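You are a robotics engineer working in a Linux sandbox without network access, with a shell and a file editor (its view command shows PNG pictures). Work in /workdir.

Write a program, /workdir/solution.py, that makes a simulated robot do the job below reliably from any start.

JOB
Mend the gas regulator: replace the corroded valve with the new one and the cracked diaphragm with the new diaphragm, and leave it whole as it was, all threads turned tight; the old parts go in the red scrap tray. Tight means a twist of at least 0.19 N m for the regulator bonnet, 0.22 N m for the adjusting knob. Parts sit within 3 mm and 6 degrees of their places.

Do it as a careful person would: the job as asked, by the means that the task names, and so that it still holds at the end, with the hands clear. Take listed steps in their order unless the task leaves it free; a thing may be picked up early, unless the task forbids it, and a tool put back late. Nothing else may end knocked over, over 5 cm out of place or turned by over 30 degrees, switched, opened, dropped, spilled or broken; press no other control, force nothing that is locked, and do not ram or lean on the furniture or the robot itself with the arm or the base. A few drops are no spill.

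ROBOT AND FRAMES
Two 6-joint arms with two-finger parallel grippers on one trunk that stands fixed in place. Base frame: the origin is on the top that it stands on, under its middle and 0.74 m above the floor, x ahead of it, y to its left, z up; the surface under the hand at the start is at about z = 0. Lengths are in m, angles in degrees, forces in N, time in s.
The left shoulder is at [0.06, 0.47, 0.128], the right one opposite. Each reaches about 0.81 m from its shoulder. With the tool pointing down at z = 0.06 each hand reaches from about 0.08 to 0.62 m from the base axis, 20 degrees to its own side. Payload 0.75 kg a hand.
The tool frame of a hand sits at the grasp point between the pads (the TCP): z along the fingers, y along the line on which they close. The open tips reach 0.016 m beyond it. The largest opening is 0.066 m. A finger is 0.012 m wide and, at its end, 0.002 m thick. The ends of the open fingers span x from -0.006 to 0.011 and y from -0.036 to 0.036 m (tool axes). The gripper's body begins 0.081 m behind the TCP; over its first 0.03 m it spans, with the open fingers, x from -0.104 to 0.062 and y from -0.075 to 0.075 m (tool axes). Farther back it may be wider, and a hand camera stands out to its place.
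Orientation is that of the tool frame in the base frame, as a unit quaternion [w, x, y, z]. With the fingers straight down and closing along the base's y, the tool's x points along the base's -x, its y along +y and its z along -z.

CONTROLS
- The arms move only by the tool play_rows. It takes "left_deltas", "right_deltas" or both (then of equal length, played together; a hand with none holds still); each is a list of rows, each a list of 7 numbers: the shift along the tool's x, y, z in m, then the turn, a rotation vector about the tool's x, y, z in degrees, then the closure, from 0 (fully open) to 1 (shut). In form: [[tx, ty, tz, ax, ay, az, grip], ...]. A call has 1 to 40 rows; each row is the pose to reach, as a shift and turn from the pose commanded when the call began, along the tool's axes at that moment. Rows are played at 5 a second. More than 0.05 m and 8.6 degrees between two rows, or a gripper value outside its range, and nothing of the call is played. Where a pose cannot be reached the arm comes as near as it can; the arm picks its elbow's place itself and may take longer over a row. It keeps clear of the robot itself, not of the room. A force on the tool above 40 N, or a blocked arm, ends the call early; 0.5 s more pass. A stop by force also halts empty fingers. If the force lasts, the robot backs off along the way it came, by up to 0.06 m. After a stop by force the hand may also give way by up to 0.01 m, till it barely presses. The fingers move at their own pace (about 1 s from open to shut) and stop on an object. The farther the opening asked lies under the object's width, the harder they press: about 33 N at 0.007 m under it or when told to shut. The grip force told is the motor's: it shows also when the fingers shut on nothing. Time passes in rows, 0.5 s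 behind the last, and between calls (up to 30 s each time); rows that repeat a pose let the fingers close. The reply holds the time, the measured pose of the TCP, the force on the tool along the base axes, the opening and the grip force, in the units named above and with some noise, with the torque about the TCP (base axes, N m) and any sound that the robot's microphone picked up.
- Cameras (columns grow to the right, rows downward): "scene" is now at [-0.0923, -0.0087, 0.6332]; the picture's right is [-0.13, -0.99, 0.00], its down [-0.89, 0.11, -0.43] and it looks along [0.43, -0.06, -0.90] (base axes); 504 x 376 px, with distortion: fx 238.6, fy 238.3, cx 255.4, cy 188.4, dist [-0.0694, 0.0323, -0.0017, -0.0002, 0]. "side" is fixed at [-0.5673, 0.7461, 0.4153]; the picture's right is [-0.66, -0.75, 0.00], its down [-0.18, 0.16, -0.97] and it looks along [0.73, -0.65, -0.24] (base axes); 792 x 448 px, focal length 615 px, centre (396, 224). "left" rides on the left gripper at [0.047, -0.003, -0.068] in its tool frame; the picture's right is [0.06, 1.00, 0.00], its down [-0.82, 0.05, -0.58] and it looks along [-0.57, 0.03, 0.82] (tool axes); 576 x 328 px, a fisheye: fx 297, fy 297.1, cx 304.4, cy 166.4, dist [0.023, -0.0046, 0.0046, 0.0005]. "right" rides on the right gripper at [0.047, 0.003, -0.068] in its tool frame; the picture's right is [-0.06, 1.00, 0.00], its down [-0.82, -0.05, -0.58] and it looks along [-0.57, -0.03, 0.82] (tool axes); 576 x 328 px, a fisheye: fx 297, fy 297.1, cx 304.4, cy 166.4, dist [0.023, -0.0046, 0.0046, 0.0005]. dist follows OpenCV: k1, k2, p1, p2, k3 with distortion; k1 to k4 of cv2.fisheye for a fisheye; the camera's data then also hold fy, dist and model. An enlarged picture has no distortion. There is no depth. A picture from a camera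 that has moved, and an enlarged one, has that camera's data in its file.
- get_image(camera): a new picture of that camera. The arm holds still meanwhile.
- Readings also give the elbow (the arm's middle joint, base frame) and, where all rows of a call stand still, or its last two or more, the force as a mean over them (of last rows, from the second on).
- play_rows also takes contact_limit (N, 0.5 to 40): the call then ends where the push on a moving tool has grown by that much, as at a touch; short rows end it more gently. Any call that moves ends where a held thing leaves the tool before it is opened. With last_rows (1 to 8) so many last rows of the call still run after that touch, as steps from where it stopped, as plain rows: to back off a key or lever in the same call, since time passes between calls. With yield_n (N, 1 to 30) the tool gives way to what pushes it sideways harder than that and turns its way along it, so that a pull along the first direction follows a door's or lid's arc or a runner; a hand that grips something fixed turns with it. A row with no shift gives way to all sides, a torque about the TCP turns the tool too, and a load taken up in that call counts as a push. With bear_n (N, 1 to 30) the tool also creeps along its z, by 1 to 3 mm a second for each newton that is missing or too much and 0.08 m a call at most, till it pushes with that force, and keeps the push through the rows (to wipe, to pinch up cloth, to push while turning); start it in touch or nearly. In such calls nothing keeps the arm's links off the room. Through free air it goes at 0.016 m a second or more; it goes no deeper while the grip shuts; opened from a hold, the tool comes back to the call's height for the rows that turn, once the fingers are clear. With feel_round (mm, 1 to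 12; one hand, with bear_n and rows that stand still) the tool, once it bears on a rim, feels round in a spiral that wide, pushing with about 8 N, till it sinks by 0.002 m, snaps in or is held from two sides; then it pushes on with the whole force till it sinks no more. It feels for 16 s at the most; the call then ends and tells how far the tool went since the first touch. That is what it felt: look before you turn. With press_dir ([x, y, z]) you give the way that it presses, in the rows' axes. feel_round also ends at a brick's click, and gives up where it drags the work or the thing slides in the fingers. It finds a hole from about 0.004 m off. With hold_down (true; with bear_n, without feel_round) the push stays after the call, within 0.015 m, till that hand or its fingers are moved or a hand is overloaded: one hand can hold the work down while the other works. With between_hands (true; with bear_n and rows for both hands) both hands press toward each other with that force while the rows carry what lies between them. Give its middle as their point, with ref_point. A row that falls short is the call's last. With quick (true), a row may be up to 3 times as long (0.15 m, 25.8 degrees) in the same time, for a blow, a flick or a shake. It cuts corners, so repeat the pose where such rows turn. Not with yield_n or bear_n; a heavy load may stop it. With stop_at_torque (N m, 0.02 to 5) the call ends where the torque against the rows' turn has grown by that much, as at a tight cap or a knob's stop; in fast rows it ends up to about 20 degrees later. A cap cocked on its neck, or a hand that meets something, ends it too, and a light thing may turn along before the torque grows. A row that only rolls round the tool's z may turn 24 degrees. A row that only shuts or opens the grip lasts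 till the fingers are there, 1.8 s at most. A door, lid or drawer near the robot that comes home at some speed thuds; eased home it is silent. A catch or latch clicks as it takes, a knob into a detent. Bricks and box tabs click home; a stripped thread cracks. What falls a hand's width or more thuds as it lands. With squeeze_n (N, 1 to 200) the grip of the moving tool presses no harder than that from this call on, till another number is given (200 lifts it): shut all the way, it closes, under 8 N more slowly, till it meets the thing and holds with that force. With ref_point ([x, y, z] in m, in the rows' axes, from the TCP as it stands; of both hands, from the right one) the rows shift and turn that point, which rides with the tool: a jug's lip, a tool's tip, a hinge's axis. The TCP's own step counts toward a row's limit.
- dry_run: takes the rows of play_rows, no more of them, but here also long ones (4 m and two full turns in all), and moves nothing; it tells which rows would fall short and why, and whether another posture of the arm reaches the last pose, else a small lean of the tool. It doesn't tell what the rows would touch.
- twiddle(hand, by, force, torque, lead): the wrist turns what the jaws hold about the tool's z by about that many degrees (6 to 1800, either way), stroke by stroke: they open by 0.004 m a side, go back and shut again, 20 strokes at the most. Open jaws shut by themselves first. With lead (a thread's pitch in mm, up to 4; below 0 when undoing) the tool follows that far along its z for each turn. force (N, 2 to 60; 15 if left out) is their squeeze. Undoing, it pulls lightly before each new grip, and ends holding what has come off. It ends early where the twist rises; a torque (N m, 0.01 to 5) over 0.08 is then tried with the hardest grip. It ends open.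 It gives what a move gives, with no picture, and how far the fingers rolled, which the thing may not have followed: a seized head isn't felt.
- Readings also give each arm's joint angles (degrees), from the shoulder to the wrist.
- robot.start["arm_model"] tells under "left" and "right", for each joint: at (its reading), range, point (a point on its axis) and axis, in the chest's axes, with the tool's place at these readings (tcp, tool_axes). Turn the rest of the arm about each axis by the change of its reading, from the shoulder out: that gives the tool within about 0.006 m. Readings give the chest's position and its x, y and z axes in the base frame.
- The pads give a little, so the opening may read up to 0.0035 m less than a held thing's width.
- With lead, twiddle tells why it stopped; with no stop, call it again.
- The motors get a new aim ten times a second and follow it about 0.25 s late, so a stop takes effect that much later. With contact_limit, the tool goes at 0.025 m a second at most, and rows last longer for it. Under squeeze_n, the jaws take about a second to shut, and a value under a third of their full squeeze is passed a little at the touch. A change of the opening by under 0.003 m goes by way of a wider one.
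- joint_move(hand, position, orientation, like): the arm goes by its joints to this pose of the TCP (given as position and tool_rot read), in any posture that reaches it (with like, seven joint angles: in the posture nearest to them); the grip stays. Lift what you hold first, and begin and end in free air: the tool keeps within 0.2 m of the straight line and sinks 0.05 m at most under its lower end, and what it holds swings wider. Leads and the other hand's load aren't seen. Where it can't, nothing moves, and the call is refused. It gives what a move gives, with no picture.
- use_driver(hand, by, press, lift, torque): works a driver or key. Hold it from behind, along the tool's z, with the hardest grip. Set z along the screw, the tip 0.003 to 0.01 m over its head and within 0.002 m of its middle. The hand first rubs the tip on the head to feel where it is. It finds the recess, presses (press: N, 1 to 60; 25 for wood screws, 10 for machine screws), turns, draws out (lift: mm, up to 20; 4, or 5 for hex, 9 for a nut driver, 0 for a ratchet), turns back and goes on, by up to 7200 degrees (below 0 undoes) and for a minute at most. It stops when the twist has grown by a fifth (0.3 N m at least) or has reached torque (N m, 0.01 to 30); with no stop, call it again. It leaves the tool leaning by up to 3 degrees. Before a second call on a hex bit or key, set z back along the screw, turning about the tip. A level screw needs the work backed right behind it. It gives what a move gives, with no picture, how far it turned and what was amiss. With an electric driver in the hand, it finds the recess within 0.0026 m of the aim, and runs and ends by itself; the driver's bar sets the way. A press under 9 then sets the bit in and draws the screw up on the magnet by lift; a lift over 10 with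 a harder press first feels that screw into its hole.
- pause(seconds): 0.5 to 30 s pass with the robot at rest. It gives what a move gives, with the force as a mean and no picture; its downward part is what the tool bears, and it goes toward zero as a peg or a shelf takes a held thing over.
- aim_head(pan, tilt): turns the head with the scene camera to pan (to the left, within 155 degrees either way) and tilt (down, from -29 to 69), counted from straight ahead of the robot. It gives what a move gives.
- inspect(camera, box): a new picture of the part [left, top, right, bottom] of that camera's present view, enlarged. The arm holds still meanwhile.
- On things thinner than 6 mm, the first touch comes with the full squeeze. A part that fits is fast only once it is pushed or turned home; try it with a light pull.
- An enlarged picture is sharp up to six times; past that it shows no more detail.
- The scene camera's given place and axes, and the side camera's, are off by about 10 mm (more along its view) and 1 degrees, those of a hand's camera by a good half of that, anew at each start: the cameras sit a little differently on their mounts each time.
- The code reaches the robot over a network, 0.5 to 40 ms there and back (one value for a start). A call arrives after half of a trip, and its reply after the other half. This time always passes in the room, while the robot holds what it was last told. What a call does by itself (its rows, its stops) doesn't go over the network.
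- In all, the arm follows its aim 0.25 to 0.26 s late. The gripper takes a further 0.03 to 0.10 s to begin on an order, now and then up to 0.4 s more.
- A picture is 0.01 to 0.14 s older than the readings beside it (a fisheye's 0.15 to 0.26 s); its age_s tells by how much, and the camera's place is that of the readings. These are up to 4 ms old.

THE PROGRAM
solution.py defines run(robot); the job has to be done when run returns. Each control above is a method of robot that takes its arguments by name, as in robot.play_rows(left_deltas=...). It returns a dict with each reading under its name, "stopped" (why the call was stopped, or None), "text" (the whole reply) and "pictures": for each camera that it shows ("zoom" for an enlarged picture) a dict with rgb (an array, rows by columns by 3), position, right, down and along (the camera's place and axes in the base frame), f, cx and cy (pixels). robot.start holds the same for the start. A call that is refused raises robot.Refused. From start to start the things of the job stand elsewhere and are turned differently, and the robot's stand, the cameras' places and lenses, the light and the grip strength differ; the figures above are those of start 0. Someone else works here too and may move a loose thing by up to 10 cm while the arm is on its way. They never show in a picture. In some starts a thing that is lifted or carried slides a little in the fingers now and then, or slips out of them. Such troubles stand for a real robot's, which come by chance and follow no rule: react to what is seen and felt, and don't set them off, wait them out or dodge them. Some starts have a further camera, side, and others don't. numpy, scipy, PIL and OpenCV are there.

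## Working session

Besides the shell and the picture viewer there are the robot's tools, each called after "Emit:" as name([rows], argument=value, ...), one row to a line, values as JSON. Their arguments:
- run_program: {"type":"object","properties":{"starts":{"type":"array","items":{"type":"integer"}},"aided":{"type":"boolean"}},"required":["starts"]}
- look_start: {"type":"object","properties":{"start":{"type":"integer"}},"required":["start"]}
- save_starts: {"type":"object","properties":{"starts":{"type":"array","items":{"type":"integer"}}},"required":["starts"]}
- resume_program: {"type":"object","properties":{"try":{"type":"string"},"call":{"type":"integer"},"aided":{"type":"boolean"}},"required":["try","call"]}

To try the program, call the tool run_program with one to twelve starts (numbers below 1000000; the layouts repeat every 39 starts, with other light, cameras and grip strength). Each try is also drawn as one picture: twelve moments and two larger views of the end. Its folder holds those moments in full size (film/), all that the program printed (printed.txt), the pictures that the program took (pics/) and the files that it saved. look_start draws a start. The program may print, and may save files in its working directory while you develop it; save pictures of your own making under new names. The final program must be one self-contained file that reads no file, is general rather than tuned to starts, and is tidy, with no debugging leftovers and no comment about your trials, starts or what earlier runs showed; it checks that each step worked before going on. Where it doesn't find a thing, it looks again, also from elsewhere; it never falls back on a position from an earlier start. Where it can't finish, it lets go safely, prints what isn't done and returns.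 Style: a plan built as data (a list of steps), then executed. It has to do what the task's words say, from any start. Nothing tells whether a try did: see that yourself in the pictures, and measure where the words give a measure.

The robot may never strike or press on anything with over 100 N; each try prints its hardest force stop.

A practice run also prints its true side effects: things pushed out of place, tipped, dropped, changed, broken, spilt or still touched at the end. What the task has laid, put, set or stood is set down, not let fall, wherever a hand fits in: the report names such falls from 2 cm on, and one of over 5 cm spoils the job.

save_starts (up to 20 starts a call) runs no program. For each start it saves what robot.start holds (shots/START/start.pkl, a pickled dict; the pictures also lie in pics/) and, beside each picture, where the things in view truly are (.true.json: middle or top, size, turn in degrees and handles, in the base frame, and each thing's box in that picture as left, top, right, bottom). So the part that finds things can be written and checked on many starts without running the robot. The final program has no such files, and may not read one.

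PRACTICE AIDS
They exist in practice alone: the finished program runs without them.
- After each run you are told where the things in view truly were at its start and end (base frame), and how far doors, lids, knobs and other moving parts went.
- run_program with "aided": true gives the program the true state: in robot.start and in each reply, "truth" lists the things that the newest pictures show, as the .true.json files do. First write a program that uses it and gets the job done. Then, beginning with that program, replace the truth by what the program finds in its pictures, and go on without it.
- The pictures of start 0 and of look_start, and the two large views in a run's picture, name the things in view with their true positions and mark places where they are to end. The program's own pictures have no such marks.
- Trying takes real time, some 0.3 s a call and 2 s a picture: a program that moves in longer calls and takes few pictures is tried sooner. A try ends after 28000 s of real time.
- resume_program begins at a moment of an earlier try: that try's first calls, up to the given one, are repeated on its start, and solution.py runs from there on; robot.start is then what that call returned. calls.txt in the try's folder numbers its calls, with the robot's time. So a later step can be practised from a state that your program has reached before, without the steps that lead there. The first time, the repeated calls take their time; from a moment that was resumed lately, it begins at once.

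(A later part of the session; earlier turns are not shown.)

```bash
cd /workdir && ls && wc -l src/* && cat mk.py && cat dev.py
```

```text
__pycache__
ba2.py
ba_feat.py
ba_fit.py
dev.py
ed.py
exp.py
kin.py
lg
lib0.py
mk.py
mk.sh
mont.py
mv.py
off.py
pics
plot.py
pr.sh
rect.py
runs
shots
solution.py
src
st.py
start0
t1.py
t10.py
t11.py
t12.py
t13.py
t14.py
t15.py
t16.py
t17.py
t18.py
t19.py
t2.py
t20.py
t21.py
t22.py
t3.py
t4.py
t5.py
t6.py
t7.py
t8.py
t9.py
tmp.py
v.py
view.py
x1.py
  132 src/a_base.py
  264 src/b_arm.py
  119 src/c_shapes.py
  194 src/d_sight.py
   98 src/e_calibration.py
   88 src/f_things.py
   77 src/g_bench.py
  132 src/h_eyes.py
  189 src/i_planner.py
  401 src/j_work.py
   39 src/k_plan.py
 1733 total
"""mk.py [last_step] [run first_step]: builds solution.py with the harness; mk.py final: without it"""
import sys,glob,pickle,base64,zlib
src=''.join(open(f).read() for f in sorted(glob.glob('src/*.py')))
a=sys.argv[1:]
if a!=['final']:
    last=int(a[0]) if a else 99;first=0;res=''
    if len(a)>1:
        first=int(a[2]);st=pickle.load(open(f'runs/{a[1]}/dev.pkl','rb'))[0][first]
        res=base64.b64encode(zlib.compress(pickle.dumps(st))).decode();print('resume at call',st['call'])
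    src+=open('dev.py').read()+f'\nFIRST,LAST_STEP,RESUME={first},{last},{res!r}\n'
    if glob.glob('patch.py'): src+=open('patch.py').read()
open('solution.py','w').write(src);compile(src,'solution.py','exec')


# ================= development harness (not part of the final program) =================
import pickle, time as _time, base64, traceback, zlib
np.set_printoptions(suppress=True, linewidth=200, precision=2)
LOG = open('log.txt', 'w')
CALLS = [0]; PICS = []; LAST = {}
def log(*a): print(f'[{CALLS[0]}]', *a, file=LOG, flush=True)
def mm(v): return np.round(np.asarray(v) * 1000, 1)
def pstr(p): return 'None' if p is None else f'{mm(p.origin)} tilt {p.tilt:.1f}@{heading(p.axis):.0f}'
class Spy:
    def __init__(s, robot): s.r = robot; s.start = robot.start; s.Refused = robot.Refused
    def play_rows(s, **k):
        CALLS[0] += 1
        r = (s.trouble(k) if hasattr(s, 'trouble') else None) or s.r.play_rows(**k); LAST['r'] = r
        keys = ('time', 'left', 'right', 'chest', 'head')
        x = ' | '.join(l for l in r['text'].split('\n') if l and not l.startswith(keys))
        if r['stopped'] or 'sound' in x.lower() or 'heard' in x.lower(): log('  REPLY', r['stopped'], x[:300])
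        return r
    def inspect(s, **k):
        CALLS[0] += 1
        r = s.r.inspect(**k); LAST['truth'] = r.get('truth'); return r
def wrap_method(cls, name, after):
    f = getattr(cls, name)
    def g(self, *a, **k):
        t = _time.process_time(); r = f(self, *a, **k); after(self, r, _time.process_time() - t, *a, **k); return r
    setattr(cls, name, g)
def _took(self, P, t, arm, box):
    P.call = CALLS[0]
    PICS.append(dict(call=CALLS[0], hand=arm.hand if arm else 'scene', C=P.camera.origin, R=P.camera.axes, table=P.table, f=P.zoom['f'], cx=P.zoom['cx'], cy=P.zoom['cy'],
                     truth=LAST.get('truth'), fits=[], **(dict(width=arm.width, tool=(arm.tool.origin, arm.tool.axes), q=arm.q) if arm else {})))
wrap_method(Eyes, 'take', _took)
def _followed(a, r, t, joints, *x, **k):
    e = a.tool.origin - a.tool_at(joints[-1]).origin
    log(f'      {a.hand[0]} n{len(joints)} at {mm(a.tool.origin)} err {mm(e)} q5 {math.degrees(a.q[5]):.0f} F {a.force} Tz {a.torque[2]:.2f} w {a.width*1000:.1f}')
wrap_method(Arm, 'follow', _followed)
wrap_method(Arm, 'nudge', lambda a, r, t, pose: log(f'      {a.hand[0]} nudge at {mm(a.tool.origin)} err {mm(a.tool.origin - pose.origin)} tilt {angle(a.tool.axis, pose.axis):.1f} F {a.force} w {a.width*1000:.1f}'))
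wrap_method(Arm, 'open_to', lambda a, r, t, w: log(f'     open {w*1000:.0f} -> {a.width*1000:.1f} at {mm(a.tool.origin)} Tz {a.torque[2]:.2f}'))
wrap_method(Arm, 'creep', lambda a, r, t, pose, *x: log(f'    creep {r} miss {mm(a.tool.origin - pose.origin)}'))
def _tstr(p): return f'{mm(p.origin)} yaw {heading(-p.axes[:,0]):.0f} lean {180-p.tilt:.0f}'
wrap_method(Planner, 'grasp', lambda s, r, t, part, goal: log(f'  grasp {part.name} {r[0].hand} {_tstr(r[1])} rise {r[2]*1000:.0f} cpu {t:.1f}'))
_recognise, _fit_fixture = recognise, fit_fixture
def _note(picture, name, fit):
    if fit.pose is not None: [p for p in PICS if p['call'] == picture.call][0]['fits'].append((name, fit.pose.origin, fit.pose.axes, fit.score))
def recognise(part, picture, poses, radius, others, tool=None):
    f = _recognise(part, picture, poses, radius, others, tool); _note(picture, part.name, f)
    tr = [t for t in LAST.get('truth') or [] if t['name'].endswith(part.name.split()[-1]) and (' ' not in part.name or t['name'] == part.name)]
    log(f'   see {part.name} n{len(poses)} {f.score:.2f} {pstr(f.pose)}', f'inhand {mm(tool.relate(f.pose).origin)} slant {angle(tool.axis, -f.pose.axis):.1f}' if tool and f.pose else '',
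        *[f"TRUE {t['centre']} t{t['tilt']}" for t in tr])
    return f
def fit_fixture(fixture, picture, near, *a, **k):
    f = _fit_fixture(fixture, picture, near, *a, **k); _note(picture, fixture.name, f)
    log(f'   fit {fixture.name} {f.score:.2f} {mm(f.pose.origin)} yaw {heading(f.pose.axes[:,0]):.1f}'); return f
_recover = Mechanic.recover
def _rec(self, m): log('  MISHAP', m); return _recover(self, m)
Mechanic.recover = _rec
def state_of(m):
    P = lambda p: None if p is None else (p.origin, p.axes)
    return dict(arms=[dict(zeros=a.zeros, longer=a.longer, mount=P(a.mount), aim=a.aim, drift=a.drift, closure=a.closure, table=m.eyes.tables.get(a)) for a in m.arms],
                scene=P(m.eyes.scene), table=m.eyes.tables.get(None), lens={k: m.eyes.lens[k] for k in ('f', 'cx', 'cy')},
                poses={t.name: P(t.pose) for t in (*m.bench.fixtures, *m.bench.parts.values())}, busy=m.busy and m.busy.hand, call=CALLS[0])
def restore(m, s):
    P = lambda p: None if p is None else Pose(*p)
    for a, d in zip(m.arms, s['arms']):
        a.zeros, a.longer, a.mount, a.aim, a.drift, a.closure = d['zeros'], d['longer'], P(d['mount']), d['aim'], d['drift'], d['closure']; m.eyes.tables[a] = d['table']
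        if s['busy'] == a.hand: m.busy = a
    m.eyes.scene, m.eyes.tables[None], m.eyes.lens = P(s['scene']), s['table'], dict(s['lens'], rgb=np.zeros((376, 504, 3)))
    for t in (*m.bench.fixtures, *m.bench.parts.values()): t.pose = P(s['poses'][t.name])
    CALLS[0] = s['call']
STATES = {}
_init = Mechanic.__init__
def _mechanic(self, robot):
    if RESUME: robot.start = dict(robot.start, pictures={'scene': dict(position=[0, 0, 0], right=[1, 0, 0], down=[0, 1, 0], along=[0, 0, 1])})
    _init(self, robot)
    if RESUME: restore(self, pickle.loads(zlib.decompress(base64.b64decode(RESUME))))
Mechanic.__init__ = _mechanic
def _step(k, title, step):
    def go(m, *a):
        STATES[k] = state_of(m); log(f'STEP {k} {title}  real {_time.time() - T0:.0f}s cpu {_time.process_time():.0f}s')
        return step(m, *a)
    return go
_run = run
def run(robot):
    global PLAN, T0
    T0 = _time.time()
    PLAN = [(t, _step(k, t, s), *a) for k, (t, s, *a) in enumerate(PLAN)][FIRST:LAST_STEP]
    try: _run(Spy(robot))
    except Exception: log(traceback.format_exc()); print(traceback.format_exc()[-700:])
    finally:
        log(f'END real {_time.time() - T0:.0f}s'); pickle.dump((STATES, PICS), open('dev.pkl', 'wb'))
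```

```bash
cd /workdir && cat src/a_base.py src/b_arm.py
```

```text
import math
from contextlib import suppress
from dataclasses import dataclass, replace
from functools import cached_property
from itertools import combinations

import cv2
import numpy as np
from scipy import ndimage
from scipy.optimize import least_squares
from scipy.spatial.distance import cdist
from scipy.spatial.transform import Rotation

MM = 0.001
UP = np.array([0.0, 0.0, 1.0])


class Failed(Exception):
    """A step that cannot be finished."""


class Mishap(Exception):
    """Something that another attempt may put right."""


class Moved(Mishap):
    """One of the large things is no longer where it was seen."""


# ---------------------------------------------------------------- geometry

def unit(v):
    v = np.asarray(v, float)
    return v / np.maximum(np.linalg.norm(v, axis=-1, keepdims=True), 1e-12)


def norm(v):
    return float(np.linalg.norm(v))


def turn(vector):
    """Rotation matrix of a rotation vector in degrees."""
    return Rotation.from_rotvec(np.radians(vector)).as_matrix()


def turn_of(matrix):
    """Rotation vector, in degrees, of a rotation matrix."""
    return np.degrees(Rotation.from_matrix(matrix).as_rotvec())


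def angle(a, b):
    return math.degrees(math.acos(np.clip(unit(a) @ unit(b), -1, 1)))


def wrap(degrees, period=360.0):
    return (degrees + period / 2) % period - period / 2


def heading(v):
    return math.degrees(math.atan2(v[1], v[0]))


def toward(degrees):
    return np.array([math.cos(math.radians(degrees)), math.sin(math.radians(degrees)), 0.0])


def at(point, z):
    return np.array([point[0], point[1], z])


def circles(rims, count):
    """Points on level circles round the z axis, each given by its radius and height."""
    return np.array([r * toward(360 * k / count) + z * UP for r, z in rims for k in range(count)])


def lattice(*spans):
    return np.stack(np.meshgrid(*spans, indexing="ij"), -1).reshape(-1, len(spans))


def swing(a, b):
    """The shortest rotation that takes direction a to direction b."""
    across = np.cross(a, b)
    if norm(across) < 1e-9:
        across = np.cross(a, [0.6, 0.8, 0.01])
    return turn(unit(across) * angle(a, b))


def pointing(yaw, lean=0.0):
    """Fingers down, the camera looking toward yaw; lean swings the fingertips toward yaw."""
    return turn([0, 0, yaw]) @ turn([0, -lean, 0]) @ np.diag([-1.0, 1.0, -1.0])


def rot_y(a):
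    c, s = math.cos(a), math.sin(a)
    return np.array([[c, 0, s], [0, 1, 0], [-s, 0, c]])


def rot_z(a):
    c, s = math.cos(a), math.sin(a)
    return np.array([[c, -s, 0], [s, c, 0], [0, 0, 1]])


class Pose:
    def __init__(self, origin, axes=None):
        self.origin = np.array(origin, float)
        self.axes = np.eye(3) if axes is None else axes

    @property
    def axis(self):
        return self.axes[:, 2]

    @property
    def tilt(self):
        return angle(self.axis, UP)

    def out(self, points):
        return np.asarray(points) @ self.axes.T + self.origin

    def into(self, points):
        return (np.asarray(points) - self.origin) @ self.axes

    def carry(self, other):
        return Pose(self.out(other.origin), self.axes @ other.axes)

    def relate(self, other):
        return Pose(self.into(other.origin), self.axes.T @ other.axes)

    def shifted(self, shift):
        return Pose(self.origin + shift, self.axes)

    def turned(self, rotation, about):
        return Pose(about + rotation @ (self.origin - about), rotation @ self.axes)


# ---------------------------------------------------------------- the arms

UPPER_ARM = np.array([0.05955, 0.0, 0.3])
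FOREARM, HAND = 0.3, 0.19974
TIP = 0.016
OPENING = 0.066
JOINT_RANGE = np.radians([[-170, -100, 12, -120, -100, -172], [170, 68, 165, 120, 121, 172]])
DEAD_BAND = np.radians([0.26, 0.46, 0.38, 0.11, 0.02, 0.32])
# What a short step may miss by, in place and in turn, and what it costs to move each joint through its friction.
NUDGE_SLACK = np.r_[np.array([0.3, 0.3, 1.0]) * MM, np.radians([0.7, 0.7, 1.5])]
RELUCTANCE = np.array([0.7, 1.4, 1.4, 0.0, 0.0, 0.5])
AIM_JITTER = np.r_[[0.5 * MM] * 3, np.radians([0.06] * 3)]
MOUNT_AXES = {
    "right": [[-0.0591, -0.816, -0.5751], [0.9983, -0.0484, -0.0339], [-0.0002, -0.5761, 0.8174]],
    "left": [[0.062, -0.8164, -0.5742], [0.9981, 0.0509, 0.0354], [0.0003, -0.5753, 0.8179]],
}
# Errors of an arm: six joint zeros, the shift and the turn of its camera's mount, and the length of its hand.
ERROR_SPREAD = np.r_[np.radians([1.5, 1.5, 1.5, 3, 3, 5]), [5 * MM] * 3, np.radians([0.7] * 3), 2 * MM]


class Chain:
    """Kinematics of one arm, with its errors."""

    def __init__(self, hand):
        self.hand = hand
        self.side = 1 if hand == "right" else -1
        self.shoulder = np.array([0.06, -0.47 * self.side, 0.128])
        self.nominal_mount = Pose([0.04707, 0.0028 * self.side, -0.0684], Rotation.from_matrix(MOUNT_AXES[hand]).as_matrix())
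        self.set_errors(np.zeros(13))

    def set_errors(self, errors):
        self.zeros, self.longer = errors[:6], errors[12]
        self.mount = Pose(self.nominal_mount.origin + errors[6:9], turn(np.degrees(errors[9:12])) @ self.nominal_mount.axes)

    def links(self, q):
        """TCP, tool axes, joint axes and points on them at the joint angles q."""
        s = self.side
        waist = rot_z(s * q[0])
        upper = waist @ rot_y(q[1])
        elbow = self.shoulder + upper @ UPPER_ARM
        fore = upper @ rot_y(q[2])
        wrist = elbow + FOREARM * fore[:, 2]
        rolled = fore @ rot_z(s * q[3])
        tool = rolled @ rot_y(q[4]) @ rot_z(s * q[5])
        axes = np.array([s * UP, waist[:, 1], waist[:, 1], s * fore[:, 2], rolled[:, 1], s * tool[:, 2]])
        points = np.array([self.shoulder, self.shoulder, elbow, wrist, wrist, wrist])
        return wrist + HAND * tool[:, 2], tool, axes, points

    def jacobian(self, q):
        tcp, _, axes, points = self.links(q)
        return np.vstack([np.cross(axes, tcp - points).T, axes.T])

    def tool_at(self, q):
        """True pose of the tool at the joint readings q."""
        tcp, tool = self.links(q + self.zeros)[:2]
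        return Pose(tcp + self.longer * tool[:, 2], tool)

    def solve(self, pose):
        """Joint readings that truly give this pose of the tool, or None where there are none."""
        s = self.side
        wrist = pose.origin - (HAND + self.longer) * pose.axis - self.shoulder
        upper, span = norm(UPPER_ARM), norm(wrist)
        bend = (span ** 2 - upper ** 2 - FOREARM ** 2) / (2 * upper * FOREARM)
        if abs(bend) >= math.cos(math.radians(12)):
            return None
        bend, offset = math.acos(bend), math.atan2(UPPER_ARM[0], UPPER_ARM[2])
        q0 = s * math.atan2(wrist[1], wrist[0])
        q1 = (math.atan2(norm(wrist[:2]), wrist[2]) - offset
              - math.atan2(FOREARM * math.sin(bend), upper + FOREARM * math.cos(bend)))
        q2 = bend + offset
        rest = (rot_z(s * q0) @ rot_y(q1 + q2)).T @ pose.axes
        q = np.array([q0, q1, q2, s * math.atan2(rest[1, 2], rest[0, 2]), math.acos(np.clip(rest[2, 2], -1, 1)),
                      s * math.atan2(rest[2, 1], -rest[2, 0])]) - self.zeros
        q[5] = wrap(q[5], 2 * math.pi)
        return q if np.all((JOINT_RANGE[0] < q) & (q < JOINT_RANGE[1])) else None

    def sag(self, q):
        """How far each motor's aim has to lead its joint to bear the arm's weight."""
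        _, tool, axes, points = self.links(q)
        shoulder, elbow, wrist = points[1:4]
        places = np.array([shoulder + 0.68 * (elbow - shoulder), elbow + 0.62 * (wrist - elbow), wrist + 0.1 * tool[:, 2]])
        borne = 9.81 * np.array([0.8, 0.73, 0.8]) * (np.arange(6)[:, None] <= [1, 2, 5])
        lever = borne @ places - borne.sum(1)[:, None] * points
        return np.radians([0, 0.17, 0.15, 0.5, 0.5, 0]) * (axes[:, 0] * lever[:, 1] - axes[:, 1] * lever[:, 0])

    def arc(self, first, last, step=0.03, degrees=6.5):
        """Joint readings from one posture to another, evenly spaced."""
        change = last - first
        rates = [self.jacobian(first + k * change) @ change for k in (0, 0.25, 0.5, 0.75, 1)]
        count = 1 + int(max(max(norm(rate[:3]) / step, math.degrees(norm(rate[3:])) / degrees) for rate in rates))
        return [first + change * k / count for k in range(1, count + 1)]

    def line(self, first, end, step=0.01):
        """Joint readings along a straight line from a posture to a pose, or None where it leaves the arm's reach."""
        start = self.tool_at(first)
        shift, rotation = end.origin - start.origin, turn_of(end.axes @ start.axes.T)
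        count = 1 + int(max(norm(shift) / step, norm(rotation) / 5))
        joints = [self.solve(Pose(start.origin + k * shift, turn(k * rotation) @ start.axes))
                  for k in np.arange(1, count + 1) / count]
        if any(q is None for q in joints) or np.abs(np.diff([first] + joints, axis=0)).max() > 0.5:
            return None
        return joints

    def raised(self, q, height):
        """A posture with the tool lifted to a height, and drawn in where the arm is too short for that."""
        tool = self.tool_at(q)
        if height <= tool.origin[2]:
            return q
        inward = unit(at(self.shoulder - tool.origin, 0))
        for drawn in np.arange(0, 0.2, 0.005):
            lifted = self.solve(Pose(at(tool.origin, height) + drawn * inward, tool.axes))
            if lifted is not None and lifted[2] > min(q[2], math.radians(35)) and np.abs(lifted - q)[3:].max() < 1.5:
                return lifted
        return q

    def strain(self, q):
        """How awkward a posture is: stretched out, cramped, or near the end of a joint."""
        wrist = self.links(q)[3][3] - self.shoulder
        roll, bend, spin = np.degrees(np.abs(q[3:]))
        excess = [(norm(wrist) - 0.545) / 0.02, (0.26 - norm(wrist[:2])) / 0.02, (roll - 30) / 30, (30 - bend) / 10,
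                  (bend - 110) / 6, (spin - 150) / 10]
        return float(np.maximum(excess, 0).sum())


class Arm(Chain):
    """One arm, moved in true coordinates. The motors' aim leads each joint by its sag and friction."""

    def __init__(self, robot, hand):
        super().__init__(hand)
        self.robot, self.other = robot, None
        self.read(robot.start)
        self.closure = float(np.clip(1 - self.width / OPENING, 0, 1))
        self.drift = np.zeros(6)
        self.aim = self.resting_aim

    def read(self, reply):
        name = self.hand + "_"
        q = np.radians(np.delete(reply[name + "joint angles"], 2))
        w, x, y, z = reply[name + "tool_rot"]
        tcp, tool = self.links(q)[:2]
        miss = np.r_[reply[name + "position"] - tcp,
                     Rotation.from_matrix(Rotation.from_quat([x, y, z, w]).as_matrix() @ tool.T).as_rotvec()]
        weight = 1 / np.array([6e-5] * 3 + [8e-4] * 3)
        system = np.vstack([self.jacobian(q) * weight[:, None], np.eye(6) / 5e-4])
        self.q = q + np.linalg.lstsq(system, np.r_[miss * weight, np.zeros(6)], rcond=None)[0]
        self.width = reply[name + "width"]
        self.force = np.array(reply[name + "contact_force"])
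        self.torque = np.array(reply[name + "ft_torque"])

    @property
    def tool(self):
        return self.tool_at(self.q)

    @property
    def camera(self):
        return self.tool.carry(self.mount)

    @property
    def resting_aim(self):
        """The aim in the middle of the joints' friction."""
        return self.q + self.sag(self.q) + self.drift

    @property
    def lead(self):
        """Where the aim stands within the joints' friction, from -1 to 1."""
        return np.clip((self.aim - self.resting_aim) / DEAD_BAND, -1, 1)

    def play(self, aims, closures=None):
        """Plays joint aims as rows, with more rows put in where a step is too long."""
        steps, last = [], self.aim
        for aim, closure in zip(aims, closures or [self.closure] * len(aims)):
            steps += [(between, closure) for between in self.arc(last, aim, 0.045, 8.3)]
            last = aim
        for first in range(0, len(steps), 40):
            origin, frame = self.links(self.aim)[:2]
            rows = []
            for aim, closure in steps[first:first + 40]:
                tcp, tool = self.links(aim)[:2]
                rows.append([float(v) for v in (*frame.T @ (tcp - origin), *turn_of(frame.T @ tool), closure)])
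            try:
                reply = self.robot.play_rows(**{self.hand + "_deltas": rows})
            except self.robot.Refused as refusal:
                raise Mishap(f"the {self.hand} arm refused a move: {refusal}") from None
            self.read(reply)
            self.other.read(reply)
            self.aim, self.closure = aim, closure
            if reply["stopped"]:
                self.aim = self.resting_aim
                raise Mishap(f"the {self.hand} arm stopped: {reply['stopped']}")

    def follow(self, joints, hold=3, free=True):
        """Moves through joint readings, and rests there for some rows."""
        if any(q is None for q in joints):
            raise Mishap(f"the way leaves the reach of the {self.hand} arm")
        before = last = self.q
        lead, aims = self.lead, []
        for q in joints:
            lead = np.clip(lead + 12 * (q - last) / DEAD_BAND, -1, 1)
            aims.append(q + self.sag(q) + self.drift + lead * DEAD_BAND)
            last = q
        self.play(aims + aims[-1:] * hold)
        if free:
            self.learn(before, lead)

    def learn(self, before, lead):
        """In free air, a joint that has moved rests at the edge of its friction. That shows how the aim has drifted."""
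        slack = self.aim - self.q - self.sag(self.q)
        moved = (np.abs(lead) > 0.9) & (np.abs(self.q - before) > np.radians(0.05)) | (DEAD_BAND < np.radians(0.05))
        jitter = np.linalg.inv(self.jacobian(self.q)) * AIM_JITTER
        linked = (jitter @ jitter.T + np.eye(6) * np.radians(0.04) ** 2)[:, moved]
        gain = linked @ np.linalg.inv(linked[moved] + np.eye(moved.sum()) * np.radians(0.03) ** 2)
        drift = self.drift + gain @ (slack - lead * DEAD_BAND - self.drift)[moved]
        self.drift = np.clip(drift, slack - DEAD_BAND, slack + DEAD_BAND)

    def move(self, pose, step=0.01):
        joints = self.line(self.q, pose, step)
        if joints is None:
            raise Mishap(f"the {self.hand} arm cannot reach {np.round(pose.origin, 3)}")
        self.follow(joints)

    def nudge(self, pose):
        """One short step. Joints that stick stay put where the wrist can do their part, above all if they had to turn back."""
        before, tool = self.q, self.tool
        miss = np.r_[pose.origin - tool.origin, np.radians(turn_of(pose.axes @ tool.axes.T))]
        if norm(miss[:3]) > 0.012 or norm(miss[3:]) > 0.07:
            return self.move(pose)
        jacobian, miss = self.jacobian(before + self.zeros) / NUDGE_SLACK[:, None], miss / NUDGE_SLACK
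        options = []
        for moving in lattice([0, 1], [0, 1], [0, 1], [1], [1], [0, 1]):
            step = moving * np.linalg.lstsq(jacobian * moving, miss, rcond=None)[0]
            options.append((norm(jacobian @ step - miss) ** 2 + RELUCTANCE @ (moving * (1.2 - self.lead * np.sign(step))), step))
        step = min(options, key=lambda option: option[0])[1]
        lead = np.where(step, np.sign(step), self.lead)
        self.play([before + step + self.sag(before + step) + self.drift + lead * DEAD_BAND] * 3)
        self.learn(before, lead * ((self.q - before) * step > 0))

    def creep(self, pose, within=0.6 * MM, step=4 * MM):
        """Goes straight up or down to a pose in short steps, each set right sideways. Tells whether it got there."""
        way = np.sign(pose.origin[2] - self.tool.origin[2])
        force, corrections = None, 0
        for _ in range(80):
            miss = pose.origin - self.tool.origin
            if corrections < 4 and (norm(miss[:2]) > within or norm(turn_of(pose.axes @ self.tool.axes.T)) > 3):
                self.nudge(pose.shifted(-miss[2] * UP))
                corrections += 1
                continue
            if way * miss[2] < max(within, 0.8 * MM):
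                return True
            drift, corrections = self.drift, 0
            height = self.tool.origin[2] + way * np.clip(way * miss[2], 1.5 * MM, step)
            self.nudge(Pose(at(pose.origin, height), pose.axes))
            if force is None or way * (height - self.tool.origin[2]) < 0.8 * MM:
                force = self.force[2]
            elif way * (force - self.force[2]) > 5:
                self.drift = drift
                return False
        return False

    def open_to(self, width):
        """Opens or shuts the fingers, with the arm at rest."""
        closure, aim = float(np.clip(1 - width / OPENING, 0, 1)), self.resting_aim
        self.play([aim] * 3, [self.closure, closure, closure])
```

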